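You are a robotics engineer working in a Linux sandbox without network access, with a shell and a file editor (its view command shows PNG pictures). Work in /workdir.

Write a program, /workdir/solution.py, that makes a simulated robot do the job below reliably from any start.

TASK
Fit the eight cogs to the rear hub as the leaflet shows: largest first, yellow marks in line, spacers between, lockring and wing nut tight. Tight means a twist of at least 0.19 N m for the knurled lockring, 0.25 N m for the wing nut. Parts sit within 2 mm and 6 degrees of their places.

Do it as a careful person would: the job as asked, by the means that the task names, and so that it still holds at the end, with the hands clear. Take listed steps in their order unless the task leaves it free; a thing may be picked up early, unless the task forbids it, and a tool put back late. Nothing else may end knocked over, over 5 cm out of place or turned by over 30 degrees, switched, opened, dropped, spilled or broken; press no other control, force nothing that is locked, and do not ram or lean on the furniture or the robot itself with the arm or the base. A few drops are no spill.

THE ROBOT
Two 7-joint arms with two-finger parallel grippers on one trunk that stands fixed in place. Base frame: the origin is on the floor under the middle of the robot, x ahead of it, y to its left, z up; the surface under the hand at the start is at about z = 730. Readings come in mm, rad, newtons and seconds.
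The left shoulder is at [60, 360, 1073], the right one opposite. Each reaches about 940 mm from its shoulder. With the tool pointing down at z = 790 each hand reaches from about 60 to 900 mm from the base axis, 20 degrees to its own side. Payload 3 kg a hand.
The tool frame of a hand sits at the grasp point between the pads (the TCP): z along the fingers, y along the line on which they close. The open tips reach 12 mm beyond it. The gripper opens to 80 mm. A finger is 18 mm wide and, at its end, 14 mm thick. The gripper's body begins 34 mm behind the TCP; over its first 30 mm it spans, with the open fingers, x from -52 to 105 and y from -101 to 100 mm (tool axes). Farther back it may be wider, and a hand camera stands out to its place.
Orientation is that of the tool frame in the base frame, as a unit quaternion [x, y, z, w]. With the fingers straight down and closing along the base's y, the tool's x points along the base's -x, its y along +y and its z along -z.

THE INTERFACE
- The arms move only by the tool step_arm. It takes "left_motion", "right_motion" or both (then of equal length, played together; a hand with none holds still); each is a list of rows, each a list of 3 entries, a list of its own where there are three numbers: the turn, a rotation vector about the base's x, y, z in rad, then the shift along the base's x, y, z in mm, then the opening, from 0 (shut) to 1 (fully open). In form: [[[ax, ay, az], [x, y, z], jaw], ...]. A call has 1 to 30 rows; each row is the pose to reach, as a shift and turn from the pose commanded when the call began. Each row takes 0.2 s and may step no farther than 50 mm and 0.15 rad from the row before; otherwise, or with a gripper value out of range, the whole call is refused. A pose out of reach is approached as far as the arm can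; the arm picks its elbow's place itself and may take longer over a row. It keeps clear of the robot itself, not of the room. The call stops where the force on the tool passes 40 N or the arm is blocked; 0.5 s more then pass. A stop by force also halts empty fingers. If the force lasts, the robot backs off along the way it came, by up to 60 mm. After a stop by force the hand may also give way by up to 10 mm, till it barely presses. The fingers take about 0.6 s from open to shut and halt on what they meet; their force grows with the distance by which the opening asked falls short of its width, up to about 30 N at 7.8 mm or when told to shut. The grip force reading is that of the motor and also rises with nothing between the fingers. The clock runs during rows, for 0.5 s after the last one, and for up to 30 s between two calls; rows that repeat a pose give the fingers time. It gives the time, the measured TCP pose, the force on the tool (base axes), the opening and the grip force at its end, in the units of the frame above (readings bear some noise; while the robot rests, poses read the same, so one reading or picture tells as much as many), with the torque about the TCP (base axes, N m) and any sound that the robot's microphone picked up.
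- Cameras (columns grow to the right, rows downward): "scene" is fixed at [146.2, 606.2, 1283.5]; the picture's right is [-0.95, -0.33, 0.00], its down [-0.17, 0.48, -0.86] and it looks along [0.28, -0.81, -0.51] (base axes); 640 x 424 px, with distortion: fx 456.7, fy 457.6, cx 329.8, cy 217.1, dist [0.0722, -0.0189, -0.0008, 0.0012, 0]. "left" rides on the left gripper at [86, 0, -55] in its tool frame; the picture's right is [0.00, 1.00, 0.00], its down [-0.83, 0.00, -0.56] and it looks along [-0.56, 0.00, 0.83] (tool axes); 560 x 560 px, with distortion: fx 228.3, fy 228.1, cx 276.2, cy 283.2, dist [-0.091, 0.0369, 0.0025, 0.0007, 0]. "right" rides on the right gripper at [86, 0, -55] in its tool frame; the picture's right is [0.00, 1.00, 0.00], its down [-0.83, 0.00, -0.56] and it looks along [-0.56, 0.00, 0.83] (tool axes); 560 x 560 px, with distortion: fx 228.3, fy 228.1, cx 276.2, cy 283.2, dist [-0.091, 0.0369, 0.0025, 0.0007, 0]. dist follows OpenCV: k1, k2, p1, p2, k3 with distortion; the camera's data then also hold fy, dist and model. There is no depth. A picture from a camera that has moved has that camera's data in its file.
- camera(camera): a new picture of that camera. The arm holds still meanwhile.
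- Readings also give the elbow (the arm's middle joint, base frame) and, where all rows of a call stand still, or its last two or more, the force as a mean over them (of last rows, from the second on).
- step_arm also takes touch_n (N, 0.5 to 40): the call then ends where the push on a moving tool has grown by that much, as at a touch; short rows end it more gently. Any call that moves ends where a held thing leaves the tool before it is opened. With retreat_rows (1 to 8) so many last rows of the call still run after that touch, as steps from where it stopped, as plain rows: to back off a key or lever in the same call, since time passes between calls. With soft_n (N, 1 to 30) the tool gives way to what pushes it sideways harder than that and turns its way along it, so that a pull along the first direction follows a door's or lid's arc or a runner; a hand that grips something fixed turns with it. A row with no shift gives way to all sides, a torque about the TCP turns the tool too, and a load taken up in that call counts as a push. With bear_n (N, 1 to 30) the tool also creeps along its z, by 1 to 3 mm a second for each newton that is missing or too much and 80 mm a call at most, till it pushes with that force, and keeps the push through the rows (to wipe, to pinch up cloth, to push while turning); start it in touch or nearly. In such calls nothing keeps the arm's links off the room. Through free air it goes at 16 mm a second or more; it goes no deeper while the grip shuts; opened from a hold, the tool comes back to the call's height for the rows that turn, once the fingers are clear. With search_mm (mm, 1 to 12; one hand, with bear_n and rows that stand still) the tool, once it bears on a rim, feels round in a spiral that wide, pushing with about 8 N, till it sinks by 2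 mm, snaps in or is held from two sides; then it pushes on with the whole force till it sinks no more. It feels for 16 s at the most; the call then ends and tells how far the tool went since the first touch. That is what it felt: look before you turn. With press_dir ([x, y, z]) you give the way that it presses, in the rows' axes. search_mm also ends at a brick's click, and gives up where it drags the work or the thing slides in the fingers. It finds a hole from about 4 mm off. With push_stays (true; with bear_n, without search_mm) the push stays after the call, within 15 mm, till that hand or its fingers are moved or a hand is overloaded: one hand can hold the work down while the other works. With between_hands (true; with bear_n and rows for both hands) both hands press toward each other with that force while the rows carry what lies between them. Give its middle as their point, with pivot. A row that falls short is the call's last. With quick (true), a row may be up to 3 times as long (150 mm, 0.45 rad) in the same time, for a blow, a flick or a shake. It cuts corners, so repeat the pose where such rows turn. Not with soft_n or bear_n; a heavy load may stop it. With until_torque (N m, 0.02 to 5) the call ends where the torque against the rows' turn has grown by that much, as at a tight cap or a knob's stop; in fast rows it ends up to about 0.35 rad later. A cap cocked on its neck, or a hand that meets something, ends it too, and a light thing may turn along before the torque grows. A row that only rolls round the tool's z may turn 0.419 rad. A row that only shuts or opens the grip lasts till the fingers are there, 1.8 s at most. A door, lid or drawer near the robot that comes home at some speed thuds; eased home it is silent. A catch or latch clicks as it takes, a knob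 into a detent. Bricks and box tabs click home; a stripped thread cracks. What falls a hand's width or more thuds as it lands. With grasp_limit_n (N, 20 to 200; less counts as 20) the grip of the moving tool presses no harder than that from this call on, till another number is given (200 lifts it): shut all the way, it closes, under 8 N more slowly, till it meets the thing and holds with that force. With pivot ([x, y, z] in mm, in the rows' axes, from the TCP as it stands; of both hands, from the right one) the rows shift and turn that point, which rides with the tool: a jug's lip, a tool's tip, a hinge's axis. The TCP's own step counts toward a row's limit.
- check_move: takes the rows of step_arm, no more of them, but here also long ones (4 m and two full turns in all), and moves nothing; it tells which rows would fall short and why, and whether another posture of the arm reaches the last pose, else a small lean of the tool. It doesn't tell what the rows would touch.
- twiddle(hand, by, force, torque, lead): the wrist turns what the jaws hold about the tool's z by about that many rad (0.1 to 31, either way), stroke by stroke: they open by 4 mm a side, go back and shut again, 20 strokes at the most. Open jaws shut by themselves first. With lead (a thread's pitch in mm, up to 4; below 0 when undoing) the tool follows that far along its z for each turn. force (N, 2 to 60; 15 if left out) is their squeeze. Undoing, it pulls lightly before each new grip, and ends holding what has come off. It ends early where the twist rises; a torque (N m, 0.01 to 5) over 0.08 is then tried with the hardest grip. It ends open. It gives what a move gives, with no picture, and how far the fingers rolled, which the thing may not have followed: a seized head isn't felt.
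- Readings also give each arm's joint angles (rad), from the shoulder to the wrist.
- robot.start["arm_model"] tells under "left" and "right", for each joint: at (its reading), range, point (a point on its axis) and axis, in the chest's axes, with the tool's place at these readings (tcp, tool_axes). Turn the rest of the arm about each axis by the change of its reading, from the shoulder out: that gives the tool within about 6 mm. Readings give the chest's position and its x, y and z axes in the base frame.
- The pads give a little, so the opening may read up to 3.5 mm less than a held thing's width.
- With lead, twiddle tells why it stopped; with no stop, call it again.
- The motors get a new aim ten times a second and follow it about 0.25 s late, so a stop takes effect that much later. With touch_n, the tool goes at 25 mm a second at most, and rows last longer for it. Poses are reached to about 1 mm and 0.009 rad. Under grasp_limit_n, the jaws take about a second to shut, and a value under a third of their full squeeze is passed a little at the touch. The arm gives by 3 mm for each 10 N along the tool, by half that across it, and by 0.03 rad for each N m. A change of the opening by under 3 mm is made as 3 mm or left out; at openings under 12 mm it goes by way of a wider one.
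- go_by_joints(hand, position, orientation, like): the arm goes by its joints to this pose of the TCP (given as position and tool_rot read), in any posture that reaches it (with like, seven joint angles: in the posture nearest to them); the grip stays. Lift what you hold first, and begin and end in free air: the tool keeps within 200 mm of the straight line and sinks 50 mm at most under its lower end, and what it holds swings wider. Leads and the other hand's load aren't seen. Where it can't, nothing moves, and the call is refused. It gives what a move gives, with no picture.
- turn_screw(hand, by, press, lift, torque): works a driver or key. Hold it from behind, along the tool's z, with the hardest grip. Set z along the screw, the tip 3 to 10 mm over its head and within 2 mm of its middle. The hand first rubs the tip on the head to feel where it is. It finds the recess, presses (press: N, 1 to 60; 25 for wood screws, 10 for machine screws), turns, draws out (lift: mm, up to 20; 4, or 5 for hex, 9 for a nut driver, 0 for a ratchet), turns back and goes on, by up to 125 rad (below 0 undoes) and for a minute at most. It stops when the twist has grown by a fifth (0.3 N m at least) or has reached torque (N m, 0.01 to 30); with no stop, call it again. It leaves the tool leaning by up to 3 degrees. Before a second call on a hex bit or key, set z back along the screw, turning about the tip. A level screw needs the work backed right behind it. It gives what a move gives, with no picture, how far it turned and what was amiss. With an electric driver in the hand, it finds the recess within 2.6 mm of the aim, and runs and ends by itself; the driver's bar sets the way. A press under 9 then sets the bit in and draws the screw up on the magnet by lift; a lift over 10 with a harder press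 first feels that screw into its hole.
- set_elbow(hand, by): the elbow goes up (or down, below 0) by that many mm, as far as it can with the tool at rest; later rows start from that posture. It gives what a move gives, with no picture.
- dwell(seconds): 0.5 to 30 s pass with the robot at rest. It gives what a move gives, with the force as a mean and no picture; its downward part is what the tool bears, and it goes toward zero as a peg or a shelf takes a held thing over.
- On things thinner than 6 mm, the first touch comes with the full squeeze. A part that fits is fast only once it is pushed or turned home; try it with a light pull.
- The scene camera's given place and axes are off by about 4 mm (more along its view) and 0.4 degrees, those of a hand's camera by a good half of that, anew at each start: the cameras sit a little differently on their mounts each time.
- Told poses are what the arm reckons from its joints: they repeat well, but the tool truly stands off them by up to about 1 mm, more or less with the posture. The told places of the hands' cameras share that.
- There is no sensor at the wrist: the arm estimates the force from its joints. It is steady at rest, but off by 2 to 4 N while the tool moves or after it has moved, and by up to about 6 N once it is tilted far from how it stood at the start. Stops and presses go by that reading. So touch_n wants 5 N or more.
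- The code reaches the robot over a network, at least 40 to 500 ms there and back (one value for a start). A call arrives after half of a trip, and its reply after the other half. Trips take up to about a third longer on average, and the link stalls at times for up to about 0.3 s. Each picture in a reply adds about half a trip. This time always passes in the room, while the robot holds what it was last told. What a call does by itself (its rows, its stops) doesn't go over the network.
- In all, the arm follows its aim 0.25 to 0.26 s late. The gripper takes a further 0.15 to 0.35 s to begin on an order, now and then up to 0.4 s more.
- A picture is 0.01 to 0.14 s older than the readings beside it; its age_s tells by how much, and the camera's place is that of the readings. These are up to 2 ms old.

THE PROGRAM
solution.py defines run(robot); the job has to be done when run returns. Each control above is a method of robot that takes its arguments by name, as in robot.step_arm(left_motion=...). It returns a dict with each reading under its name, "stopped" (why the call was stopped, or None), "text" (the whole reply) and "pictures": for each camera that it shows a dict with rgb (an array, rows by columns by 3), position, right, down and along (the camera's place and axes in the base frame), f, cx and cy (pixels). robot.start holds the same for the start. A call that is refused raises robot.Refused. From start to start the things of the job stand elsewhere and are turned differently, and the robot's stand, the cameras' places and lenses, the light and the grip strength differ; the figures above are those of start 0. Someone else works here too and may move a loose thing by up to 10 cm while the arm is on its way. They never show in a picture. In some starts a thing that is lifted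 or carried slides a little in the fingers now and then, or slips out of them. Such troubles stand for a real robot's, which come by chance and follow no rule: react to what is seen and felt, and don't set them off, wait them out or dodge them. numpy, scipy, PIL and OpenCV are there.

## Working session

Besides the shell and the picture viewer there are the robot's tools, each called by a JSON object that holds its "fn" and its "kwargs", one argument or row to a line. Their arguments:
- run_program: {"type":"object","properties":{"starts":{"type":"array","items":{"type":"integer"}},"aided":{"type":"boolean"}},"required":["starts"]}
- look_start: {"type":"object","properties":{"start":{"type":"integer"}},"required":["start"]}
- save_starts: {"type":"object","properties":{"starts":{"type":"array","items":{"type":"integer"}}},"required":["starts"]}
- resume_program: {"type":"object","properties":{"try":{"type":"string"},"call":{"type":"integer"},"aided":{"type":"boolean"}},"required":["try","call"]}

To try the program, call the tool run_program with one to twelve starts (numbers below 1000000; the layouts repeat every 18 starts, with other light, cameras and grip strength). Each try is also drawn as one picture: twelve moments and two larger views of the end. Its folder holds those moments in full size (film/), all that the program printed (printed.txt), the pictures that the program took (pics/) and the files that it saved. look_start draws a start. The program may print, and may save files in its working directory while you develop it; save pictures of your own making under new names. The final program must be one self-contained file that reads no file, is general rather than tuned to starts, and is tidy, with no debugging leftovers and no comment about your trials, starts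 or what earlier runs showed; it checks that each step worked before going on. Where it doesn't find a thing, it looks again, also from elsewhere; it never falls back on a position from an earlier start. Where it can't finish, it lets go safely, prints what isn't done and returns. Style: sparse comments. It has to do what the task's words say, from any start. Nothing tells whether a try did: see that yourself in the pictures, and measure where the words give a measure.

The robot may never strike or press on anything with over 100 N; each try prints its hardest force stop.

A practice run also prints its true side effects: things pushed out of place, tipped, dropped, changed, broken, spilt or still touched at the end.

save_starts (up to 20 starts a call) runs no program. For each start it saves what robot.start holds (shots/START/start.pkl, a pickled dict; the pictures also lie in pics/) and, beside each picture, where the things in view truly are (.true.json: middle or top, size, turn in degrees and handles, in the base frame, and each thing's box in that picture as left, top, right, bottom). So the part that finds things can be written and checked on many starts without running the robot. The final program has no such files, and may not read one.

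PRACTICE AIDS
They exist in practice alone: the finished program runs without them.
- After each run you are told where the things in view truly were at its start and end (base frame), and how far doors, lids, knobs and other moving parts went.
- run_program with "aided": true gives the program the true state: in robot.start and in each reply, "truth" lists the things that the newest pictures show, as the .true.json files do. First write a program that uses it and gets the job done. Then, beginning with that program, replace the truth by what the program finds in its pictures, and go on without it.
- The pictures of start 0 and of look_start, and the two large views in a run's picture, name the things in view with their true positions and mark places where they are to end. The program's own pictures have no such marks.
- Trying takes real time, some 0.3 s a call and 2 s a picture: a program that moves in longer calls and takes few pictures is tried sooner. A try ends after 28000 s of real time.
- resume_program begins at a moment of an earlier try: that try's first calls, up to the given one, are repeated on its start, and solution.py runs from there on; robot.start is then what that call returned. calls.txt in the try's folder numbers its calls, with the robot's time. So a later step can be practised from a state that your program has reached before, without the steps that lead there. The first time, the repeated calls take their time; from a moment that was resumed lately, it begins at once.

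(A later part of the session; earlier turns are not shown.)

```bash
cd /workdir; cat src/c_parts.py
```

```text
# ---------------------------------------------------------------- parts

TABLE = 730.0
MAT = TABLE + 9
BLOCK_TOP = TABLE + 23
FLANGE_TOP = TABLE + 98.5
FIRST_SEAT = TABLE + 105
FREEHUB_TOP = TABLE + 140.5
AXLE_TOP = TABLE + 176.5
OPEN = 80.0
CLEAR = 0.42  # the least quality of a sighting that counts
WORKSPACE = ((200, 800), (-620, 480))
TOOTH = ((0, 1.2, 1.5, 2.0, 2.5, 3.0, 3.5, 4.0, 4.5, 5.0, 5.5, 6.4),
         (1.45, 1.45, 0.8, -0.3, -1.4, -2.27, -2.9, -3.55, -3.9, -4.05, -4.17, -4.25))


class Part:
    """A ring with its origin in the middle. stand and seat: its height on the tray and on the hub."""
    teeth = 0
    holds = ((0, 9.0),)  # lean of the hand, and height of the TCP over the middle
    sides = range(0, 360, 15)  # turns of the hand about it
    stroke = 0.0  # of threaded parts: rad to a stroke
    plain = 0.3  # the least quality with which it counts as seen on the hub

    def __init__(self, name, radius, bore, height, colour, stand, seat):
        self.name, self.radius, self.bore, self.height, self.colour = name, radius, bore, height, colour
        self.stand, self.seat = stand, seat
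        self.width, self.splined = 2 * radius, bore > 15
        self.wall = radius - np.sqrt(max(bore ** 2 - 9 ** 2, 0))  # between flat pads, with one in the bore
        self.rims = (bore, radius)
        self.face = (bore + radius) / 2
        self.entry = (FREEHUB_TOP if bore > 8 else AXLE_TOP) + height / 2
        self.outline = circle(radius, height / 2, height) + circle(bore, height / 2, height, hole=True)
        if height > 5:
            self.outline += shaft(radius, 2 - height / 2, height / 2 - 1)

    def edges(self, view, pose):
        return self.on_side if toppled(pose) else self.outline

    def spins(self, pose):
        """The turns about the upright that a search has to tell apart."""
        return np.arange(0, 360, 10) if toppled(pose) else [0]

    def face_on(self, view, pose):
        """The pose, turned about its axis to what the picture shows."""
        return pose

    def looks_right(self, view, pose):
        return view.share(self.colour, pose.place(circle(self.face, self.height / 2).points))

    def lit_inside(self, view, pose):
        """1 if the middle is as light as the face, as with a peg in it; 0 if it is a dark bore."""
        middle, face = (view.lightness(pose.place(circle(r, self.height / 2).points)) for r in (2.5, self.face))
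        return np.clip((middle / face - 0.62) / 0.22, 0, 1)

    def quality(self, view, pose):
        edges = self.edges(view, pose)
        shape = (agreement(view, edges, pose) + match(view, edges, pose, np.zeros((1, 3)))[0]) / 2
        return shape * min(1.0, 0.2 + self.looks_right(view, pose))

    def guesses(self, views, area, z, fallen):
        spots = ring_spots(views, area, z + self.height / 2, self.rims, self.colour, self.face)
        return [Pose(raised(xy, z)) for xy in spots]

    def grip_yaws(self, pose):
        return heading(pose.R[:, 2]) + np.array([0, 180]) if toppled(pose) else pose.yaw + np.array(self.sides)

    def handle(self, pose):
        """Where the fingers take it, and how wide it is there."""
        return pose.p, self.width

    def depth(self, pose):
        """How far under its middle it rests."""
        return self.radius if toppled(pose) else self.height / 2

    def support(self, pose):
        """What it lies on in the tray, as upright cylinders (middle, radius, top)."""
        return []

    def bulk(self, pose):
        return [(pose.p, self.radius, pose.p[2] + self.height / 2)]


def bearing(view, colour, pose, radii, z, order=1):
    """Turn about the pose's axis toward a patch of colour, and the share of a circle that the patch takes."""
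    angles = np.radians(np.arange(0, 360, 3))
    points = pose.place(np.vstack([arc(r, angles, z).points for r in radii]))
    phase = np.tile(np.exp(1j * order * angles), len(radii))
    mean = np.mean(phase * view.shows(colour, points) * view.sees(points))
    return np.degrees(np.angle(mean)) / order, abs(mean)


class Cog(Part):
    """x runs along the yellow mark."""

    def __init__(self, teeth, seat):
        radius, pitch = 6.35 / np.sin(np.pi / teeth), 2 * np.pi / teeth
        super().__init__(f'{teeth}-tooth cog', radius + 1.45, 16.5, 1.6, STEEL, TABLE + 32, seat)
        self.teeth, self.width = teeth, 2 * self.radius * np.cos(np.radians(10))
        self.rims, self.face, self.sides = (16.5,), 19.0, range(0, 360, 10 if self.width > OPEN else 20)
        self.holds = ((0, -8.8),) if self.width > OPEN else ((34, 7.5),) if seat < FREEHUB_TOP - 7 else ((0, 8.3),)

        def rim(a):
            return radius + np.interp(abs(wrap(a - np.pi / 2, pitch)) * radius, *TOOTH)
        flank = np.array([0.5, 1.75, 2.2, 2.7, 3.3, 4.2, 5.2]) / radius
        flank = np.hstack([-flank[::-1], flank, pitch / 2])
        splines = np.arange(9)[:, None] * 40.0
        self.outline = (arc(rim, (np.pi / 2 + np.arange(teeth)[:, None] * pitch + flank).ravel(), 0.8, 1.6)
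                        + arc(16, np.radians(splines + [-3, 3]).ravel(), 0.8, 1.6, hole=True)
                        + arc(17, np.radians(splines + [14, 20, 26]).ravel(), 0.8, 1.6, hole=True))
        self.outline.points[:, :2] *= 1.025  # bright steel looks a little larger than it is

    def spins(self, pose):
        return np.arange(-3, 4) * 360 / self.teeth / 7

    def yellowness(self, view, pose):
        """How yellow the face is toward each tooth's turn, against the rest of it."""
        angles = np.arange(self.teeth) * 2 * np.pi / self.teeth
        points = pose.place(np.vstack([arc(r, angles, 0.8).points for r in np.linspace(18, self.radius - 6.5, 4)]))
        green = view.tints(points)[:, 1].reshape(4, -1)
        return ((green - np.median(green)) * view.sees(points).reshape(4, -1)).mean(0)

    def face_on(self, view, pose):
        yellow = self.yellowness(view, pose)
        return Pose(pose.p, pose.R @ turn(Z, yellow.argmax() * 360 / self.teeth)) if yellow.max() > 0.15 else pose

    def support(self, pose):
        return [(pose.p, 20, pose.p[2] - 1), (pose.p, 15, pose.p[2] + 5)]


class Spacer(Part):
    """On the tray, x runs along the bar that it lies on."""

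    def __init__(self, number, seat):
        super().__init__(f'spacer {number}', 21, 17.5, 3, RED, TABLE + 26.5, seat)
        self.holds = ((34, 7.5),) if seat < FREEHUB_TOP - 7 else ((0, 7.8),)

    def face_on(self, view, pose):
        return Pose(pose.p, pose.R @ turn(Z, bearing(view, WOOD, pose, (9, 12), -1.5, 2)[0]))

    def support(self, pose):
        return [(p, 7, pose.p[2] - 1.5) for p in pose.place(lattice((-17, -6, 6, 17), [0], [0]))]


class Lockring(Part):
    """Once it is tight, the pads slide on its knurl, and off it in a long stroke."""
    holds = ((0, 9.5), (20, 10.0), (34, 10.0))
    stroke, late_stroke, clear, lowest, twist, running = 4.6, 1.45, 52, TABLE + 153.7, 0.2, {}


class Sleeve(Part):
    """It stands, or it lies with x up."""
    holds = ((20, 10.0), (34, 10.0), (50, 10.0), (0, 9.0))
    ends = np.radians(np.arange(-70, 71, 10))
    on_side = arc(9, ends, 9) + arc(9, ends, -9) + shaft(9, -8, 8) + shaft(9, -7, 7)

    def looks_right(self, view, pose):
        if toppled(pose):
            back = pose.place(np.vstack([arc(9, self.ends[3:-3], z).points for z in (-4, 0, 4)]))
            shading = np.linalg.norm(sample(view.grain, view.project(back)[None])[0], axis=1) * view.sees(back)
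            return view.share(STEEL, back) * min(shading.mean() / 0.55, 1) ** 2 - 0.3
        on_tray = pose.p[2] < BLOCK_TOP + 12
        return super().looks_right(view, pose) - on_tray * self.lit_inside(view, pose)

    def guesses(self, views, area, z, fallen):
        spots = ring_spots(views, area, z, (9.5, 10.5), STEEL, 4.0) if fallen else []
        return super().guesses(views, area, z, fallen) + [Pose(raised(xy, z), turn(Y, -90)) for xy in spots]


class Washer(Part):
    holds = ((0, 4.0), (20, 5.0))
    plain = 0.56  # the top of the sleeve looks much like it

    def looks_right(self, view, pose):
        steel = super().looks_right(view, pose)
        if abs(pose.p[2] - MAT) < 4:
            return steel - view.share(WOOD, pose.place(circle(2.5, 1).points))
        return steel * (self.lit_inside(view, pose) if abs(pose.p[2] - self.stand) < 4 else 1)

    def support(self, pose):
        return [(pose.p, 7, pose.p[2] + 5)]


class WingNut(Part):
    """x runs along the wings. Toppled, it lies on both wing tips, or on its boss, on which it can roll."""
    holds, sides = ((0, 8.5), (20, 11.0), (34, 11.0)), (0, 180)
    stroke, late_stroke, clear, lowest, twist = np.pi, np.pi, 68, TABLE + 177, 0.36
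    running = {'rate': 0.15, 'until_torque': 0.42}
    wing = np.insert([(11, -5.3), (21.5, 0), (27.5, 6.5), (28, 11), (25, 15), (20, 15.3), (11, 7)], 1, 1.0, axis=1)
    on_side = join([line(a, b, 5) for corners in (wing, wing * [-1, 1, 1]) for a, b in zip(corners, corners[1:])]
                   + [arc(10, np.radians(np.arange(20, 161, 10)), z) for z in (-6, 6)])
    from_below = on_side + circle(10, -6) + circle(5, -6)

    def edges(self, view, pose):
        underside = unit(view.pose.p - pose.p) @ pose.R[:, 2] < -0.7
        return self.from_below if underside else super().edges(view, pose)

    def face_on(self, view, pose):
        if toppled(pose):
            return fit([view], self.edges(view, pose), pose, (3, 3, 0, 8, 8, 8), (5, 4, 3, 3, 2, 1.5, 1.5))
        return Pose(pose.p, pose.R @ turn(Z, bearing(view, BRASS, pose, (15, 18, 21, 24), 9, 2)[0]))

    def looks_right(self, view, pose):
        if toppled(pose):
            wings = [(x, 0, z + 0.6 * abs(x)) for x in (-23, -19, -15, 15, 19, 23) for z in (-8, -6, -4)]
            end_on = self.edges(view, pose) is self.from_below
            return view.share(BRASS, pose.place(np.vstack([wings] + end_on * [circle(self.face, -6).points])))
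        return super().looks_right(view, pose)

    def guesses(self, views, area, z, fallen):
        spots = patches(views, area, z + 4.6, BRASS) if fallen else []
        lying = [Pose(raised(xy, z + 4.6), turn(X, angle)) for xy in spots for angle in (90, 127)]
        return super().guesses(views, area, z, fallen) + lying

    def handle(self, pose):
        return (pose.place([0, 0, 12.5]), 55.0) if toppled(pose) else super().handle(pose)

    def bulk(self, pose):
        return [(p, 10, pose.p[2] + 16) for p in pose.place(lattice((-18, 0, 18), [0], [0]))]


def toppled(pose):
    return lean(pose.R) > 60


def askew(pose):
    return 6 < lean(pose.R) <= 60


COGS = [Cog(teeth, FIRST_SEAT + 4.6 * k) for k, teeth in enumerate((21, 19, 17, 16, 15, 14, 13, 12))]
SPACERS = [Spacer(k + 1, FIRST_SEAT + 2.3 + 4.6 * k) for k in range(7)]
LOCKRING = Lockring('lockring', 20.3, 10.2, 14, STEEL, MAT + 7, TABLE + 142)
SLEEVE = Sleeve('sleeve', 9, 5.1, 18, STEEL, MAT + 9, TABLE + 151.5)
WASHER = Washer('washer', 11, 5.2, 2, STEEL, TABLE + 22, TABLE + 161.5)
NUT = WingNut('wing nut', 10, 5, 12, BRASS, MAT + 6, TABLE + 168.5)
ORDER = [part for pair in zip(COGS, SPACERS) for part in pair] + [COGS[-1], LOCKRING, SLEEVE, WASHER, NUT]

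# the hub's frame: origin on top of the freehub, x toward its yellow stripe
BLOCK = join([line(raised(a, BLOCK_TOP - FREEHUB_TOP), raised(b, BLOCK_TOP - FREEHUB_TOP), 28) for a, b in
              (((-45, -56), (-45, 56)), ((45, -56), (45, 56)), ((-41, 60), (41, 60)), ((-41, -60), (41, -60)))])
SPINDLE = (circle(14.25, 0, 10, hole=True) + circle(16.6, 0, 30) + circle(8, 2.5, 10) + shaft(17, -30, -1)
           + circle(4.3, AXLE_TOP - FREEHUB_TOP) + circle(4.3, AXLE_TOP - FREEHUB_TOP) + shaft(5, 4, 34))
HUB = BLOCK + SPINDLE + circle(29, FLANGE_TOP - FREEHUB_TOP, 3)


# ---------------------------------------------------------------- finding things

def around(p, reach):
    return (int(p[0] - reach), int(p[0] + reach)), (int(p[1] - reach), int(p[1] + reach))


def overlap(area, other, margin=0):
    return tuple((max(a, c - margin), min(b, d + margin)) for (a, b), (c, d) in zip(area, other))


def plan(view, area, z):
    """The picture redrawn from above at height z, one pixel to the millimetre, and where it is valid."""
    xs, ys = np.meshgrid(*(np.arange(*side, dtype=np.float32) for side in area), indexing='ij')
    uv = view.project(np.dstack([xs, ys, np.full_like(xs, z)]))
    return sample(view.tone, uv, cv2.INTER_CUBIC), cv2.erode(sample(view.free, uv), np.ones((5, 5)))


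def ring_map(views, area, z, rims, colour=None, face=0.0):
    """How well circles at height z, with a colour at the radius face, fit round each point of an area."""
    steps = span(int(max(*rims, face)) + 3, 1.0)
    offset = steps + 1j * steps[:, None]

    def band(radii):
        weight = sum(np.exp(-0.5 * ((abs(offset) - r) / 0.7) ** 2) for r in radii)
        return (weight / weight.sum()).astype(np.float32)
    want = (band(rims) * np.exp(2j * np.angle(offset))).astype(np.complex64)
    field = seen = coloured = 0
    for view in views:
        tone, valid = plan(view, area, z)
        field += edge_field(tone) * valid[..., None]
        seen += valid
        coloured += valid if colour is None else valid * has_colour(tint(tone) - view.mat, colour)
    count = np.maximum(cv2.filter2D(seen, -1, band(rims)) + 0.3, 1)
    edges = cv2.filter2D(field[..., 0], -1, want.real) + cv2.filter2D(field[..., 1], -1, want.imag)
    return edges / count * np.minimum(0.1 + cv2.filter2D(coloured, -1, band([face])) / count, 1)


def peaks(score, area, count, floor):
    tops = np.argwhere((score == cv2.dilate(score, np.ones((11, 11)))) & (score > floor))
    return tops[np.argsort(-score[tuple(tops.T)])][:count] + [area[0][0], area[1][0]]


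def painted(views, area, z, colour):
    """For each point of an area at height z, in how many views it has that colour."""
    plans = [(view, *plan(view, area, z)) for view in views]
    return sum(valid * has_colour(tint(tone) - view.mat, colour) for view, tone, valid in plans)


def patches(views, area, z, colour):
    return peaks(cv2.GaussianBlur(painted(views, area, z, colour), (0, 0), 6), area, 3, 0.3)


def in_sight(view, p, radius):
    return view.sees(p + circle(radius).points).mean()


def best_view(views, p, radius):
    return max(views, key=lambda view: in_sight(view, p, radius) ** 2 / np.linalg.norm(view.pose.p - p))


def pin_down(view, part, pose, reach=3.0):
    """How well a part shows near a guess at the right height, and its pose."""
    axis = Z if toppled(pose) else pose.R[:, 2]
    turns = [Pose(pose.p, turn(axis, spin) @ pose.R) for spin in part.spins(pose)]
    pose = hunt([view], part.edges(view, pose), turns, lattice(span(reach, 1), span(reach, 1), [0]))
    play = 2 * askew(pose)
    pose = fit([view], part.edges(view, pose), pose, (3, 3, play, play, play, 5 if len(turns) > 1 else 0))
    pose = part.face_on(view, pose)
    return part.quality(view, pose), pose


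def tumbled(views, part, groups, shifts):
    """Quality and pose of a ring at any slope, from two views. Each group of guesses gets its own try."""
    found = []
    for guesses in groups:
        turns = [Pose(pose.p, pose.R @ turn(Z, spin)) for pose in guesses for spin in part.spins(pose)]
        pose = hunt(views, part.outline, turns, shifts)
        pose = fit(views, part.outline, pose, (2, 2, 3, 6, 6, 4 * bool(part.teeth)), (4, 3, 3, 2, 2, 1.5, 1.5))
        weights = np.array([in_sight(view, pose.p, part.radius) * max(unit(view.pose.p - pose.p) @ pose.R[:, 2], 0.05)
                            for view in views])
        quality = weights @ [part.quality(view, pose) for view in views] / max(weights.sum(), 0.8)
        found.append((quality, part.face_on(views[weights.argmax()], pose)))
    return max(found, key=lambda sighting: sighting[0])


def leaning(views, part, p):
    """A ring that leans on something near p."""
    up = np.mean([view.pose.p for view in views], 0) - p
    slopes = ((12, 0), (22, -15), (22, 15), (32, -15), (32, 15))
    groups = [[Pose(p, sloping(side + off, angle)) for angle, off in slopes] for side in range(0, 360, 60)]
    shifts = lattice(span(1.5, 1.5), span(1.5, 1.5), span(13.5, 3)) @ [X, Y, up / up[2]]
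    return tumbled(views, part, [[Pose(p)], *groups], shifts)


def hanging(views, part, hub):
    """A ring round the axle that lies on the freehub, or hangs over its edge."""
    def hung(side, angle):
        out = min(part.bore * np.cos(np.radians(angle)) - 5, 0.6 * angle) * turn(Z, side)[:, 0]
        return Pose(raised(hub.p + out, part.entry - angle / 9), sloping(side, angle) @ hub.R)
    groups = [[hung(side + off, angle) for angle in (0, 10, 20, 30, 39, 48) for off in (-15, 0, 15)]
              for side in range(0, 360, 45)]
    return tumbled(views, part, groups, lattice(*[span(1.2, 1.2)] * 3))


@lru_cache(maxsize=8)
def ring_spots(views, area, z, rims, colour, face):
    return peaks(ring_map(views, area, z, rims, colour, face), area, 10, 0.12)


def sightings(views, part, area, fallen):
    """Quality and pose of whatever looks like the part, on its stand or fallen onto something."""
    heights = {part.stand} | {floor + part.height / 2 for floor in (MAT, TABLE, BLOCK_TOP) if fallen}
    guesses = [(best_view(views, pose.p, part.radius), pose)
               for z in heights for pose in part.guesses(tuple(views), area, z, fallen)]
    found = [pin_down(view, part, pose) for view, pose in guesses if in_sight(view, pose.p, part.radius) > 0.55]
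    if fallen and part.splined and len(views) > 1:
        aslant = [leaning(views, part, pose.p) for pose in part.guesses(tuple(views), area, MAT + 14, fallen)[:7]]
        found += [(quality - 0.04, pose) for quality, pose in aslant if askew(pose) or pose.p[2] > part.stand + 4]
    return found


def allot(claims):
    """Settle claims of (quality, part, pose) so that each spot goes to one part."""
    spots, table = [], {}
    for quality, part, pose in sorted(claims, key=lambda claim: -claim[0]):
        same = [k for k, (p, radius) in enumerate(spots) if apart(p, pose.p) < (12 if askew(pose) else radius)]
        if not same:
            spots.append((pose.p, 12 if askew(pose) else max(part.radius, 14)))
        table.setdefault((ORDER.index(part), same[0] if same else len(spots) - 1), (quality, pose))
    worth = np.zeros((len(ORDER), len(spots)))
    for cell, (quality, _) in table.items():
        worth[cell] = quality - CLEAR / 2
    return {ORDER[cell[0]]: table[cell] for cell in zip(*linear_sum_assignment(-worth)) if cell in table}


def hub_spot(views, area):
    score = sum(ring_map(views, area, z, rims) for z, rims in
                ((FLANGE_TOP, (29,)), (FREEHUB_TOP, (14.25, 16.75)), (AXLE_TOP, (4.3,)), (TABLE + 47, (29,))))
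    return raised(peaks(score, area, 1, -np.inf)[0], FREEHUB_TOP)


def hub_edges(mounted, coarse=False):
    edges = HUB if coarse else SPINDLE
    return join([edges] + [part.outline.lifted(part.seat - FREEHUB_TOP) for part in mounted[-3:]
                           if coarse or part.seat > FREEHUB_TOP])


def hub_solids(hub, mounted):
    fixed = [(29, TABLE + 44, TABLE + 47), (11, TABLE + 47, FLANGE_TOP), (29, FLANGE_TOP - 3, FLANGE_TOP),
             (16.5, FLANGE_TOP, FREEHUB_TOP), (4.9, FREEHUB_TOP, AXLE_TOP - 0.5)]
    fitted = [(part.radius - (3 if part.teeth else 0), part.seat - part.height / 2, part.seat + part.height / 2)
              for part in mounted]
    return [(hub.p, *solid) for solid in fixed + fitted]


def mat_area(views):
    blue = np.uint8(painted(views, WORKSPACE, MAT, BLUE) > 0.5)
    count, labels = cv2.connectedComponents(cv2.morphologyEx(blue, cv2.MORPH_OPEN, np.ones((9, 9))))
    if count < 2:
        return WORKSPACE
    inside = np.argwhere(labels == 1 + np.bincount(labels.ravel())[1:].argmax()) + [WORKSPACE[0][0], WORKSPACE[1][0]]
    return tuple(map(tuple, np.percentile(inside, (0.2, 99.8), axis=0).T.astype(int).tolist()))


def leaflet_foot(views, mat):
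    """For places along y, the x at which the bare table behind the mat ends."""
    (_, edge), (first, last) = mat
    area = ((edge + 12, edge + 150), (first, last))
    covered = 0
    for view in views:
        tone, valid = plan(view, area, TABLE)
        covered += valid * np.where(has_colour(tint(tone) - view.mat, WOOD), -1, 1)
    covered = cv2.blur(np.float32(covered >= 0), (15, 9)) > 0.6
    covered[-1] = True
    foot = cv2.erode(np.float32(covered.argmax(0))[None], np.ones((1, 41)))[0]
    return np.arange(first, last), edge + 10 + foot


def mat_tint(views, centre):
    points = np.vstack([raised(centre, MAT) + circle(radius).points for radius in (75, 90, 105)])
    return np.median(np.vstack([view.tints(points)[view.sees(points) > 0] for view in views]), 0)
```

```bash
cd /workdir; dev/ct 046; cat src/z_log.py; cat dev/plan_d* 
```

```text
-- 046_start0
  #102 19T from 70 lies [([15.0, 115.0], 764, 179)];#141 turn_over;#158 lay face down;#229 LOST;
  #245 15T from 69 lies [([10.0, 123.0], 754, 154)];#281 turn_over;#283 slipped out of the fingers;
-- 046_start1
  #102 17T from 69 lies [([44.0, 90.0], 760, 167)];#139 turn_over;#156 lay face down;OK;
  #206 14T from 55 lies [([9.0, 61.0], 754, 153)];#291 LOST;
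-- 046_start11
  #101 14T from 69 lies [([20.0, 123.0], 740, 180)];#129 fish_out;#160 turn_over;#177 lay face down;OK;
  #229 19T from 71 lies [([-30.0, 148.0], 757, 154)];#267 turn_over;#283 lay face down;
-- 046_start13
  #103 12T from 70 lies [([53.0, -47.0], 750, 158)];#132 fish_out;#248 LOST;
  #264 16T from 70 lies [([-10.0, 82.0], 760, 170)];
-- 046_start16
  #102 16T from 70 lies [([-11.0, 142.0], 757, 150)];#139 turn_over;#156 lay face down;OK;
  #204 13T from 55 lies [([4.0, 72.0], 750, 159)];#233 fish_out;#262 turn_over;
-- 046_start2
  #102 16T from 70 lies [([-12.0, 78.0], 760, 169)];#141 turn_over;#156 lay face down;OK;
  #205 13T from 70 lies [([36.0, 97.0], 740, 0)];#233 fish_out;OK;
  #284 17T from 54 lies [([18.0, 100.0], 752, 159)];
-- 046_start4#147 slipped out of the fingers;OK;
  #195 19T from 70 lies [([-23.0, 145.0], 757, 154)];#226 met something beside it;#235 met something beside it;#253 turn_over;#270 lay face down;OK;
  #322 15T from 70 lies [([12.0, 71.0], 750, 161)];
-- 046_start5
  #102 13T from 69 lies [([-4.0, 124.0], 756, 143)];#139 turn_over;#155 lay face down;OK;
  #201 17T from 70 lies [([31.0, 128.0], 754, 156)];#238 turn_over;#256 lay face down;OK;
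  #306 14T from 54 lies [([-10.0, 93.0], 757, 35)];
-- 046_start6
  #102 12T from 55 lies [([46.0, -36.0], 754, 148)];#134 fish_out;#166 turn_over;#183 lay face down;OK;
  #247 16T from 71 lies [([37.0, 63.0], 750, 162)];#276 met something beside it;#285 met something beside it;#294 met something beside it;#302 fish_out;#307 did not close on it;#315 fish_out;#320 did not close on it;
-- 046_start7
  #104 19T from 69 lies [([-4.0, 113.0], 758, 152)];#132 fish_out;#137 did not close on it;#143 fish_out;#175 turn_over;#192 lay face down;#224 the arm was held up;#246 the arm was held up;OK;
  #288 15T from 70 lies [([13.0, 71.0], 750, 161)];
-- 046_start8
  #102 17T from 70 lies [([47.0, 80.0], 760, 171)];#139 turn_over;#156 lay face down;OK;
  #206 14T from 70 lies [([15.0, 76.0], 749, 162)];#234 fish_out;#265 turn_over;#282 lay face down;OK;
-- 046_start9
  #102 16T from 54 lies [([-8.0, 53.0], 760, 143)];#136 the arm was held up;#170 GAVE UP the 16T kept failing;#175 the arm was held up;#180 the arm was held up;
  #198 13T from 55 lies [([47.0, 18.0], 760, 134)];#238 turn_over;#255 lay face down;OK;
  #301 17T from 55 lies [([47.0, 56.0], 750, 163)];


# ================================================================ dev
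import pickle, time, traceback, builtins, functools
np.set_printoptions(suppress=True, linewidth=250, precision=1)
_log = open('log.txt', 'w')
_S = dict(call=0, t=0.0, depth=0, truth={}, part=None, job=None)
_looks = []
_T0 = time.time()
def print(*a, **k):
    builtins.print('%6.1f #%d' % (_S['t'], _S['call']) + ' ' * (1 + _S['depth']), *a, **k, file=_log); _log.flush()
def _fmt(v):
    if isinstance(v, Pose): return 'P(%.1f %.1f %.1f y%.1f l%.1f)' % (*v.p, v.yaw, lean(v.R))
    if isinstance(v, Part): return v.name
    if isinstance(v, Arm): return v.side
    if isinstance(v, Grip): return 'Grip(%s %s %s)' % (v.arm.side, _tool(v.tool), v.choice[1:])
    if isinstance(v, View): return 'v'
    if isinstance(v, (float, np.floating)): return '%.2f' % v
    if isinstance(v, (list, tuple)): return '[' + ','.join(_fmt(x) for x in v[:6]) + ']'
    if callable(v): return 'f'
    return str(v)
def _tool(t):
    s, y = lean_and_yaw(t.R); return '%.1f %.1f %.1f y%.1f t%.1f' % (*t.p, y, np.degrees(np.linalg.norm(s)))
NAMES = {21: 'twenty-one', 19: 'nineteen', 17: 'seventeen', 16: 'sixteen', 15: 'fifteen', 14: 'fourteen', 13: 'thirteen', 12: 'twelve'}
def _key(part): return NAMES[part.teeth] if part.teeth else 'spacer' if part in SPACERS else part.name.split()[-1]
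def _true(part, near=None):
    c = [t for t in _S.get('now', []) if _key(part) in t['name']]
    if near is not None: c = sorted(c, key=lambda t: np.linalg.norm(np.array(t['centre']) - near))[:1]
    return [(t['centre'], t['yaw'], t['tilt']) for t in c]
class _Robot:
    def __init__(s, r): s.r, s.start, s.Refused = r, r.start, r.Refused
    def __getattr__(s, name):
        def call(**k):
            _S['call'] += 1
            try: o = getattr(s.r, name)(**k)
            except s.r.Refused as e:
                print('REFUSED', name, str(e)[:200]); raise
            _S['t'] = o.get('time_s', _S['t'])
            if 'truth' in o: _S['now'] = o['truth']
            if name != 'camera':
                opts = {a: b for a, b in k.items() if not a.endswith('motion')}
                for side in ('left', 'right'):
                    if side + '_motion' in k or k.get('hand') == side or name == 'dwell' and side == 'right':
                        t = Pose(o[side + '_position'], Rotation.from_quat(o[side + '_tool_rot']).as_matrix())
                        notes = [l[:150] for l in o['text'].split('\n') if l and not l.startswith(('left_', 'right_', 'time', 'chest', 'truth', 'left joints', 'right joints'))]
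                        print('.', side[0], name[:4], len(k.get(side + '_motion', [])), _tool(t), 'w', o[side + '_width'], 'g', o[side + '_finger_force'], 'F', o[side + '_ft_force'], 'Tz', o[side + '_wrist_torque'][2],
                              'q', ' '.join('%.1f' % q for q in o[side + '_joint angles']), opts or '', notes or '')
            if _S['t'] > _S.get('limit', 1e9):
                _S['limit'] = 1e9; raise TimeoutError
            return o
        return call
def _trace(cls, name, after=None):
    f = getattr(cls, name)
    @functools.wraps(f)
    def g(self, *a, **k):
        t = time.process_time()
        print('>', name, *map(_fmt, a)); _S['depth'] += 1
        try: r = f(self, *a, **k)
        except Setback as e:
            _S['depth'] -= 1; print('!', name, e); raise
        _S['depth'] -= 1
        print('<', name, _fmt(r), 'cpu %.1f' % (time.process_time() - t), *([after(self, r, *a)] if after else []))
        return r
    setattr(cls, name, g)
_look = Arm.look
def _look2(self):
    v = _look(self); j = _S['job']
    _looks.append(dict(call=_S['call'], side=self.side, p=self.tool.p, R=self.tool.R, width=self.width, mount=(self.eye.mount.p, self.eye.mount.R), mat=self.eye.mat.copy(),
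                       hub=(j.hub.p, j.hub.R), mounted=[ORDER.index(p) for p in j.mounted], part=_S['part'], truth=_S.get('now'), by=[f.name for f in traceback.extract_stack()[-9:-1] if f.name not in ('g', 'look')]))
    pickle.dump(_looks, open('looks.pkl', 'wb'))
    print('look', self.side); return v
Arm.look = _look2
_pin = pin_down
def pin_down(view, part, pose, reach=3.0):
    q, p = _pin(view, part, pose, reach)
    if reach != 3.0: print('pin', part.name, '%.2f' % q, _fmt(p), 'true', _true(part, p.p))
    return q, p
_cal = Eye.calibrate
def _cal2(self, *a):
    _cal(self, *a); print('calibrate', self.mount.p - self.told.p)
Eye.calibrate = _cal2
def _stock(j, r, *a): return ' '.join('%s:%.2f(%.0f %.0f %.0f)' % (p.name[:2] + p.name[-1], j.clarity.get(p, 0), *j.places[p].p) for p in a[2] if p in j.places)
#EXP
for _n in 'survey find_stripe search approach take line_up thread_on hand_over screw_down put_back see_on_hub is_on tap_down screw_further lower_pinched mount'.split() + globals().get('MORE', []):
    if hasattr(Job, _n): _trace(Job, _n)
_trace(Job, 'spot_hub', lambda j, r, v, *a: '%s agree %.2f' % (_fmt(j.hub), agreement(v[0], hub_edges(j.mounted), j.hub)))
_trace(Job, 'take_stock', _stock)
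_trace(Job, 'in_hand', lambda j, r, v, part, *a: r and 'q %.2f true %s' % (part.quality(v, r), _true(part, r.p)))
_trace(Job, 'deep_enough', lambda j, r, arm, part, held: _fmt(arm.tool @ held))
_trace(Arm, 'let_go')
_fit_part = Job.fit_part
def _fit2(self, part):
    if part not in _S.get('only', ORDER): return
    _S['part'] = ORDER.index(part); print('=========', part.name, 'real %.0f' % (time.time() - _T0)); _fit_part(self, part)
Job.fit_part = _fit2
_init = Job.__init__
def _init2(self, robot): _init(self, robot); _S['job'] = self
Job.__init__ = _init2
_SLEEVES = [(309,-126),(371,99),(420,200),(653,-27),(265,-247),(578,-242),(695,-82),(658,-40),(491,113),(318,-201),(559,-31),(485,240),(516,124),(383,-237),(376,255),(395,-386),(542,93),(348,88)]
_run = run
def run(robot):
    s = [t for t in robot.start.get('truth', []) if t['name'].startswith('axle')]
    _S['layout'] = int(np.argmin([np.hypot(s[0]['centre'][0] - x, s[0]['centre'][1] - y) for x, y in _SLEEVES])) if s else -1
    print('layout', _S['layout'])
    if 'setup' in globals(): setup(_S['layout'], robot)
    try: _run(_Robot(robot))
    except TimeoutError: print('time limit')
    except Exception: print(traceback.format_exc()); builtins.print('CRASH')
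    print('real %.0f' % (time.time() - _T0)); print('end')
SEED = 0
MORE += ['fish_out', 'turn_over', 'lay_down']
def setup(n, robot):
    rng = np.random.default_rng(n + 700 + SEED)
    order = [COGS[1 + (n + SEED + 3 * k) % 7] for k in range(4)]
    _S['limit'] = LIMIT; _S['only'] = [COGS[0], SPACERS[0]]
    class Done(Exception): pass
    lu0 = Job.line_up
    def lu(self, arm, part, held):
        if part in (COGS[0], SPACERS[0]): return lu0(self, arm, part, held)
        if _S['n']:
            held = lu0(self, arm, part, held)
            print('REGAINED', part.name, _fmt(arm.tool @ held), _true(part))
            arm.rise(CRUISE)
            self.lay_down(arm, part, range(0, 360, 45), (0, 8.3) if lean(DOWN @ held.R) < 10 else (34, 7.5))
            self.places[part] = Pose(raised(self.lost_at, 762)); self.clarity[part] = 0.6
            self.free_pegs = [p for p in self.free_pegs if apart(p, self.lost_at) > 30]
            raise Done
        _S['n'] += 1
        goal = over_hub(arm, part, held, self.hub, AXLE_TOP + 18 + part.height / 2)
        self.go(arm, goal.moved(rng.choice([70, 70, 55]) * behind(goal.R)))
        at = (arm.tool @ held).p
        arm.grip(OPEN); arm.grip(0); self.look(arm)
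        T = _true(part)
        print('DROPPED', part.name, 'from %.0f' % apart(at, self.hub.p), 'lies', [((np.array(c, float) - self.hub.p).round().tolist()[:2], round(c[2]), tl) for c, y, tl in T])
        raise Setback('dropped on purpose')
    Job.line_up = lu
    s0 = Job.search
    def search(self, parts):
        s0(self, parts)
        if len(parts) == 1 and parts[0] not in self.places and _S.get('n'): print('LOST'); raise Done
    Job.search = search
    def stand_clear(self):
        for part in order:
            _S['n'] = 0; _S['only'].append(part); self.duds = []
            try: self.fit_part(part)
            except Done: self.free_hands()
            except Setback as e: print('GAVE UP', e); self.free_hands()
    Job.stand_clear = stand_clear
LIMIT = 560
```

```bash
cd /workdir; dev/lg 046_start0 141 232 190 | grep -v "^$" | head -120
```

```text
 258.9 #141 YELLOW 11 0.05 -0.09
 258.9 #141 < in_hand P(416.1 -189.9 926.8 y-179.3 l0.3) q 0.64 true [([416.0, -190.0, 927.0], -108.0, 180)]
 258.9 #141 > turn_over left 19-tooth cog P(-1.9 -0.0 5.8 y-155.8 l146.5)
 260.4 #142 . l 2 414.7 -190.2 950.0 y-158.8 t33.8 w 78.3 g 29.8 F [-0.2, -1.5, 0.8] Tz -0.05 q7 -1.1 
 265.5 #143 . l 22 448.7 -91.4 996.9 y-29.2 t52.2 w 78.3 g 29.2 F [1.2, 0.9, 1.8] Tz 0.17 q7 0.2 
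 270.5 #144 . l 21 479.9 0.1 1040.4 y89.5 t106.9 w 78.3 g 29.0 F [2.7, 1.2, 2.4] Tz 0.34 q7 0.6 
 274.2 #145 . r 15 480.4 -162.7 1021.2 y0.2 t106.8 w 41.0 g 0.0 F [-0.8, 1.3, 2.5] Tz -0.39 q7 -1.2 
 275.7 #146 . r 4 479.6 -46.8 1056.0 y0.2 t106.8 w 41.0 g 0.0 F [-0.3, 2.1, 1.1] Tz -0.49 q7 -1.1 
 277.6 #147 . r 6 480.2 -18.4 1064.2 y0.2 t106.8 w 41.0 g 0.1 F [1.2, 0.3, 2.5] Tz -0.33 q7 -1.1 {touch_n: 8} 
 279.9 #148 . r 3 480.5 -18.7 1066.2 y0.2 t107.0 w 24.6 g 17.4 F [-0.8, -0.8, 8.0] Tz -0.38 q7 -1.1 {grasp_limit_n: 20} 
 281.3 #149 . r 3 480.6 -18.8 1066.3 y0.4 t107.1 w 23.8 g 27.1 F [-1.2, -0.8, 9.2] Tz -0.4 q7 -1.1 {grasp_limit_n: 200} 
 282.6 #150 . l 3 479.6 -0.0 1040.4 y89.7 t106.7 w 79.9 g 0.0 F [2.8, 1.8, 2.9] Tz 0.21 q7 0.6 
 284.3 #151 . l 5 479.0 57.5 1022.6 y89.7 t106.7 w 79.9 g 0.0 F [5.4, 1.2, 4.4] Tz 0.1 q7 0.6 
 288.7 #152 . l 18 480.9 289.9 1040.9 y-0.3 t0.3 w 79.9 g 0.0 F [-0.7, -1.4, 0.9] Tz 0.16 q7 0.5 
 288.7 #152 > lay_down right 19-tooth cog range(0, 360, 45) [0,5.00] 0 1
 290.5 #153 . l 5 480.4 368.3 979.1 y-0.2 t0.3 w 79.9 g 0.1 F [-0.3, -0.6, 0.1] Tz 0.14 q7 0.3 
 294.0 #154 . r 14 445.2 77.6 948.1 y-0.6 t0.2 w 23.5 g 26.4 F [0.1, 0.9, 3.2] Tz -0.04 q7 1.0 
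 296.5 #155 . r 9 445.1 78.2 792.9 y0.3 t0.2 w 23.5 g 26.3 F [2.4, 0.6, 0.0] Tz -0.17 q7 1.1 
 298.0 #156 . r 4 445.5 77.8 780.7 y-0.1 t0.2 w 23.5 g 26.9 F [0.4, 2.4, 0.2] Tz 0.05 q7 1.1 {touch_n: 8} 
 299.7 #157 . r 3 445.4 77.7 780.7 y-0.1 t0.4 w 41.6 g 0.2 F [-0.4, 2.3, -1.6] Tz -0.03 q7 1.1 
 301.2 #158 . r 4 445.9 77.6 935.4 y-0.1 t0.1 w 41.6 g 0.0 F [0.5, 2.0, 0.2] Tz -0.09 q7 1.0 
 301.2 #158 < lay_down None
 301.2 #158 < turn_over None
 301.2 #158 ! line_up it lay face down
 301.2 #158 ! thread_on it lay face down
 301.2 #158 ! mount it lay face down
 301.2 #158 19-tooth cog: it lay face down
 302.5 #159 . l 3 480.4 367.8 979.2 y-0.2 t0.3 w 79.9 g 0.0 F [0.3, 0.6, 0.6] Tz 0.18 q7 0.3 
 303.4 #160 . l 1 480.4 367.8 979.2 y-0.2 t0.3 w 79.9 g 0.1 F [0.3, 0.6, 0.7] Tz 0.18 q7 0.3 
 305.1 #161 . r 3 444.7 77.7 935.5 y-0.1 t0.1 w 53.7 g 0.1 F [2.5, 1.2, 2.0] Tz 0.03 q7 1.0 
 306.0 #162 . r 1 445.1 77.5 949.4 y-0.1 t0.1 w 53.7 g 0.1 F [0.8, 2.4, 0.6] Tz -0.24 q7 1.0 
 306.0 #162 > search [19-tooth cog]
 308.7 #163 . r 10 480.9 -252.9 980.6 y-0.1 t0.1 w 53.7 g 0.0 F [2.0, 2.1, 0.8] Tz -0.13 q7 0.2 
 311.1 #164 . l 8 485.9 36.8 949.9 y0.0 t33.7 w 79.9 g 0.1 F [0.4, 0.1, 0.5] Tz 0.41 q7 0.2 
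 312.7 #165 . l 4 486.4 39.0 870.5 y-0.1 t34.1 w 79.9 g 0.1 F [1.1, -0.6, 1.6] Tz 0.21 q7 0.1 
 314.1 #167 . l 2 486.3 38.3 930.0 y-0.1 t34.0 w 79.9 g 0.1 F [0.2, -1.7, 0.0] Tz 0.19 q7 0.2 
 315.2 #168 . l 2 485.4 117.9 950.0 y0.4 t34.1 w 79.9 g 0.0 F [1.0, 0.0, 0.1] Tz 0.38 q7 0.1 
 316.8 #169 . l 4 486.3 117.6 869.8 y-0.1 t34.2 w 79.9 g 0.1 F [1.3, -0.7, 1.8] Tz 0.42 q7 0.0 
 316.8 #170 > take_stock [v,v] [[295,595],[-72,227]] [19-tooth cog]
 316.8 #170 < take_stock None 
 323.4 #171 . l 2 486.4 117.2 930.4 y-0.1 t34.0 w 79.9 g 0.1 F [1.4, 0.1, 1.2] Tz 0.24 q7 0.1 
 324.5 #172 . l 2 561.1 82.8 949.6 y-0.4 t34.3 w 79.9 g 0.1 F [1.0, -0.8, 1.9] Tz 0.2 q7 0.1 
 326.0 #173 . l 4 562.7 83.7 869.6 y0.4 t33.8 w 79.9 g 0.1 F [1.4, 0.7, 0.2] Tz 0.39 q7 0.1 
 327.5 #175 . l 2 563.1 83.4 930.4 y0.4 t33.7 w 79.9 g 0.1 F [0.8, -0.5, 0.9] Tz 0.36 q7 0.1 
 328.6 #176 . l 2 561.6 162.6 950.0 y0.1 t33.9 w 79.9 g 0.0 F [0.0, -0.5, 0.2] Tz 0.27 q7 0.0 
 330.1 #177 . l 4 561.6 163.4 869.9 y-0.0 t34.2 w 79.9 g 0.1 F [0.3, -0.5, 2.1] Tz 0.34 q7 -0.1 
 330.1 #178 > take_stock [v,v] [[372,672],[-27,273]] [19-tooth cog]
 330.1 #178 < take_stock None 
 335.6 #179 . l 2 561.7 163.0 930.4 y0.0 t34.1 w 79.9 g 0.1 F [0.2, 0.2, 0.7] Tz 0.22 q7 -0.0 
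 337.3 #180 . l 5 399.3 84.1 949.9 y0.1 t34.1 w 79.9 g 0.1 F [0.8, 0.7, 0.0] Tz 0.39 q7 0.3 
 338.8 #181 . l 4 399.2 82.2 869.7 y0.1 t34.2 w 79.9 g 0.0 F [2.1, 0.6, -0.2] Tz 0.35 q7 0.2 
 340.2 #183 . l 2 398.9 82.2 929.7 y-0.0 t34.1 w 79.9 g 0.1 F [-0.2, 0.3, 1.6] Tz 0.16 q7 0.3 
 341.3 #184 . l 2 398.9 162.8 950.4 y-0.1 t34.0 w 79.9 g 0.1 F [0.5, 0.8, -0.7] Tz 0.31 q7 0.3 
 342.9 #185 . l 4 399.2 163.5 870.0 y-0.2 t33.8 w 79.9 g 0.1 F [2.5, -0.1, 0.0] Tz 0.29 q7 0.1 
 342.9 #186 > take_stock [v,v] [[209,509],[-27,273]] [19-tooth cog]
 342.9 #186 < take_stock None 
 348.3 #187 . r 6 480.4 -393.5 979.9 y-0.1 t0.1 w 53.7 g 0.0 F [0.7, 2.8, -0.5] Tz 0.0 q7 -0.1 
 349.4 #188 . l 2 399.5 163.3 930.3 y0.1 t33.9 w 79.9 g 0.2 F [0.8, 0.1, -1.6] Tz 0.38 q7 0.2 
 351.9 #189 . l 9 558.5 -104.0 929.3 y-0.2 t33.8 w 79.9 g 0.1 F [0.3, 0.7, 0.3] Tz 0.53 q7 0.4 
 353.3 #191 . l 2 561.1 -27.6 950.2 y0.1 t34.2 w 79.9 g 0.0 F [1.1, -0.2, 2.0] Tz 0.34 q7 0.3 
 354.8 #192 . l 4 562.9 -26.6 870.3 y0.0 t33.9 w 79.9 g 0.0 F [0.7, 0.6, 1.9] Tz 0.31 q7 0.2 
 354.8 #193 > take_stock [v,v] [[372,672],[-217,82]] [19-tooth cog]
 354.8 #193 < take_stock None 
 361.9 #194 . l 2 562.6 -27.4 930.3 y0.0 t33.8 w 79.9 g 0.1 F [1.6, 0.0, 1.0] Tz 0.23 q7 0.2 
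 364.0 #195 . l 7 398.6 -106.9 929.2 y0.1 t34.3 w 79.9 g 0.0 F [1.9, 0.1, -0.1] Tz 0.39 q7 0.4 
 365.5 #197 . l 2 399.5 -27.3 949.9 y-0.1 t33.8 w 79.9 g 0.1 F [1.3, 1.0, 2.1] Tz 0.56 q7 0.3 
 367.1 #198 . l 4 399.1 -27.3 869.8 y-0.0 t33.9 w 79.9 g 0.0 F [0.6, 0.0, 0.4] Tz 0.28 q7 0.2 
 367.1 #199 > take_stock [v,v] [[209,509],[-217,82]] [19-tooth cog]
 367.1 #199 < take_stock None 
 374.4 #200 . l 2 398.5 -27.5 950.9 y0.1 t33.8 w 79.9 g 0.0 F [-0.2, -1.3, -0.1] Tz 0.2 q7 0.3 
 375.9 #201 . l 4 481.3 -7.1 979.7 y-0.1 t34.3 w 79.9 g 0.0 F [0.4, 0.4, 1.6] Tz 0.42 q7 0.2 
 378.5 #202 . r 5 562.0 -298.6 950.9 y-0.1 t34.0 w 53.7 g 0.0 F [1.8, 3.0, 0.4] Tz 0.26 q7 0.1 
 380.7 #203 . r 4 562.2 -296.7 869.5 y-0.1 t34.0 w 53.7 g 0.1 F [2.3, 1.0, -0.1] Tz -0.11 q7 0.1 
 382.6 #205 . l 4 480.0 72.0 979.8 y-0.1 t34.3 w 79.9 g 0.0 F [0.0, -0.8, 1.5] Tz 0.4 q7 0.1 
 383.7 #206 . r 2 562.3 -296.9 930.3 y-0.1 t33.8 w 53.7 g 0.1 F [0.5, 1.5, 1.4] Tz -0.21 q7 0.1 
 385.2 #207 . r 4 561.6 -218.0 929.2 y0.1 t34.1 w 53.7 g 0.0 F [1.2, 1.9, 1.7] Tz -0.02 q7 0.2 
 385.2 #208 > take_stock [v,v] [[372,672],[-407,-107]] [19-tooth cog]
 385.2 #208 < take_stock None 
 395.0 #209 . r 5 399.4 -297.2 950.4 y0.1 t33.9 w 53.7 g 0.1 F [3.8, 2.3, 1.5] Tz 0.05 q7 0.1 
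 396.5 #210 . r 4 398.9 -297.4 869.8 y0.2 t34.1 w 53.7 g 0.0 F [1.8, 1.0, -0.3] Tz 0.15 q7 0.1 
 397.9 #212 . r 2 398.5 -298.4 929.9 y0.2 t34.0 w 53.7 g 0.0 F [1.8, 0.9, 0.9] Tz 0.11 q7 0.1 
 399.4 #213 . r 4 399.2 -217.1 929.8 y-0.2 t34.1 w 53.7 g 0.0 F [1.0, 0.6, 2.3] Tz 0.16 q7 0.2 
 399.4 #214 > take_stock [v,v] [[209,509],[-407,-107]] [19-tooth cog]
 399.4 #214 < take_stock None 
 407.6 #215 . r 8 561.9 -488.8 951.2 y-0.2 t34.1 w 53.7 g 0.0 F [0.5, 0.3, -0.9] Tz -0.25 q7 -0.2 
 409.1 #216 . r 4 562.2 -487.0 869.6 y-0.0 t34.1 w 53.7 g 0.1 F [2.1, 0.8, 1.6] Tz -0.08 q7 -0.2 
 410.5 #218 . r 2 562.0 -487.4 929.8 y0.0 t34.0 w 53.7 g 0.0 F [1.7, 1.3, 1.1] Tz -0.11 q7 -0.2 
 411.6 #219 . r 2 562.1 -408.0 949.4 y-0.1 t34.1 w 53.7 g 0.2 F [1.2, 0.4, 1.0] Tz -0.12 q7 -0.1 
 413.1 #220 . r 4 562.2 -407.9 870.8 y0.2 t34.0 w 53.7 g 0.0 F [1.1, 2.6, 0.6] Tz 0.27 q7 -0.1 
 413.1 #221 > take_stock [v,v] [[372,672],[-598,-298]] [19-tooth cog]
 413.1 #221 < take_stock None 
 419.6 #222 . r 2 562.6 -407.5 930.0 y0.1 t33.9 w 53.7 g 0.1 F [2.6, -0.3, 1.2] Tz -0.27 q7 -0.1 
 421.3 #223 . r 5 398.0 -488.7 949.4 y0.0 t34.0 w 53.7 g 0.1 F [2.2, 0.5, 0.4] Tz 0.01 q7 -0.2 
 422.9 #224 . r 4 399.7 -487.9 870.2 y0.1 t34.0 w 53.7 g 0.0 F [1.2, 3.1, 1.1] Tz 0.24 q7 -0.2 
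 424.4 #226 . r 2 399.6 -487.4 930.4 y0.1 t33.8 w 53.7 g 0.1 F [0.8, 2.2, -0.3] Tz 0.01 q7 -0.2 
 425.5 #227 . r 2 398.4 -408.0 950.1 y0.1 t34.0 w 53.7 g 0.1 F [2.0, 0.9, -0.2] Tz -0.14 q7 -0.1 
 427.0 #228 . r 4 399.5 -408.2 870.0 y0.1 t34.4 w 53.7 g 0.0 F [-0.7, 1.9, 1.4] Tz 0.23 q7 -0.1 
 427.0 #229 > take_stock [v,v] [[209,509],[-598,-298]] [19-tooth cog]
 427.0 #229 < take_stock None 
 427.0 #229 < search None
 427.0 #229 LOST
 432.8 #230 . l 3 479.9 72.0 979.7 y-0.1 t34.3 w 79.9 g 0.1 F [1.9, -0.7, 0.0] Tz 0.28 q7 0.1 
 433.8 #231 . l 1 479.9 72.0 979.7 y-0.1 t34.3 w 79.9 g 0.0 F [1.9, -0.6, -0.1] Tz 0.28 q7 0.1 
 435.5 #232 . r 3 399.4 -408.1 869.9 y-0.0 t34.4 w 65.6 g 0.1 F [-0.9, 1.9, 1.5] Tz 0.23 q7 -0.1 
```

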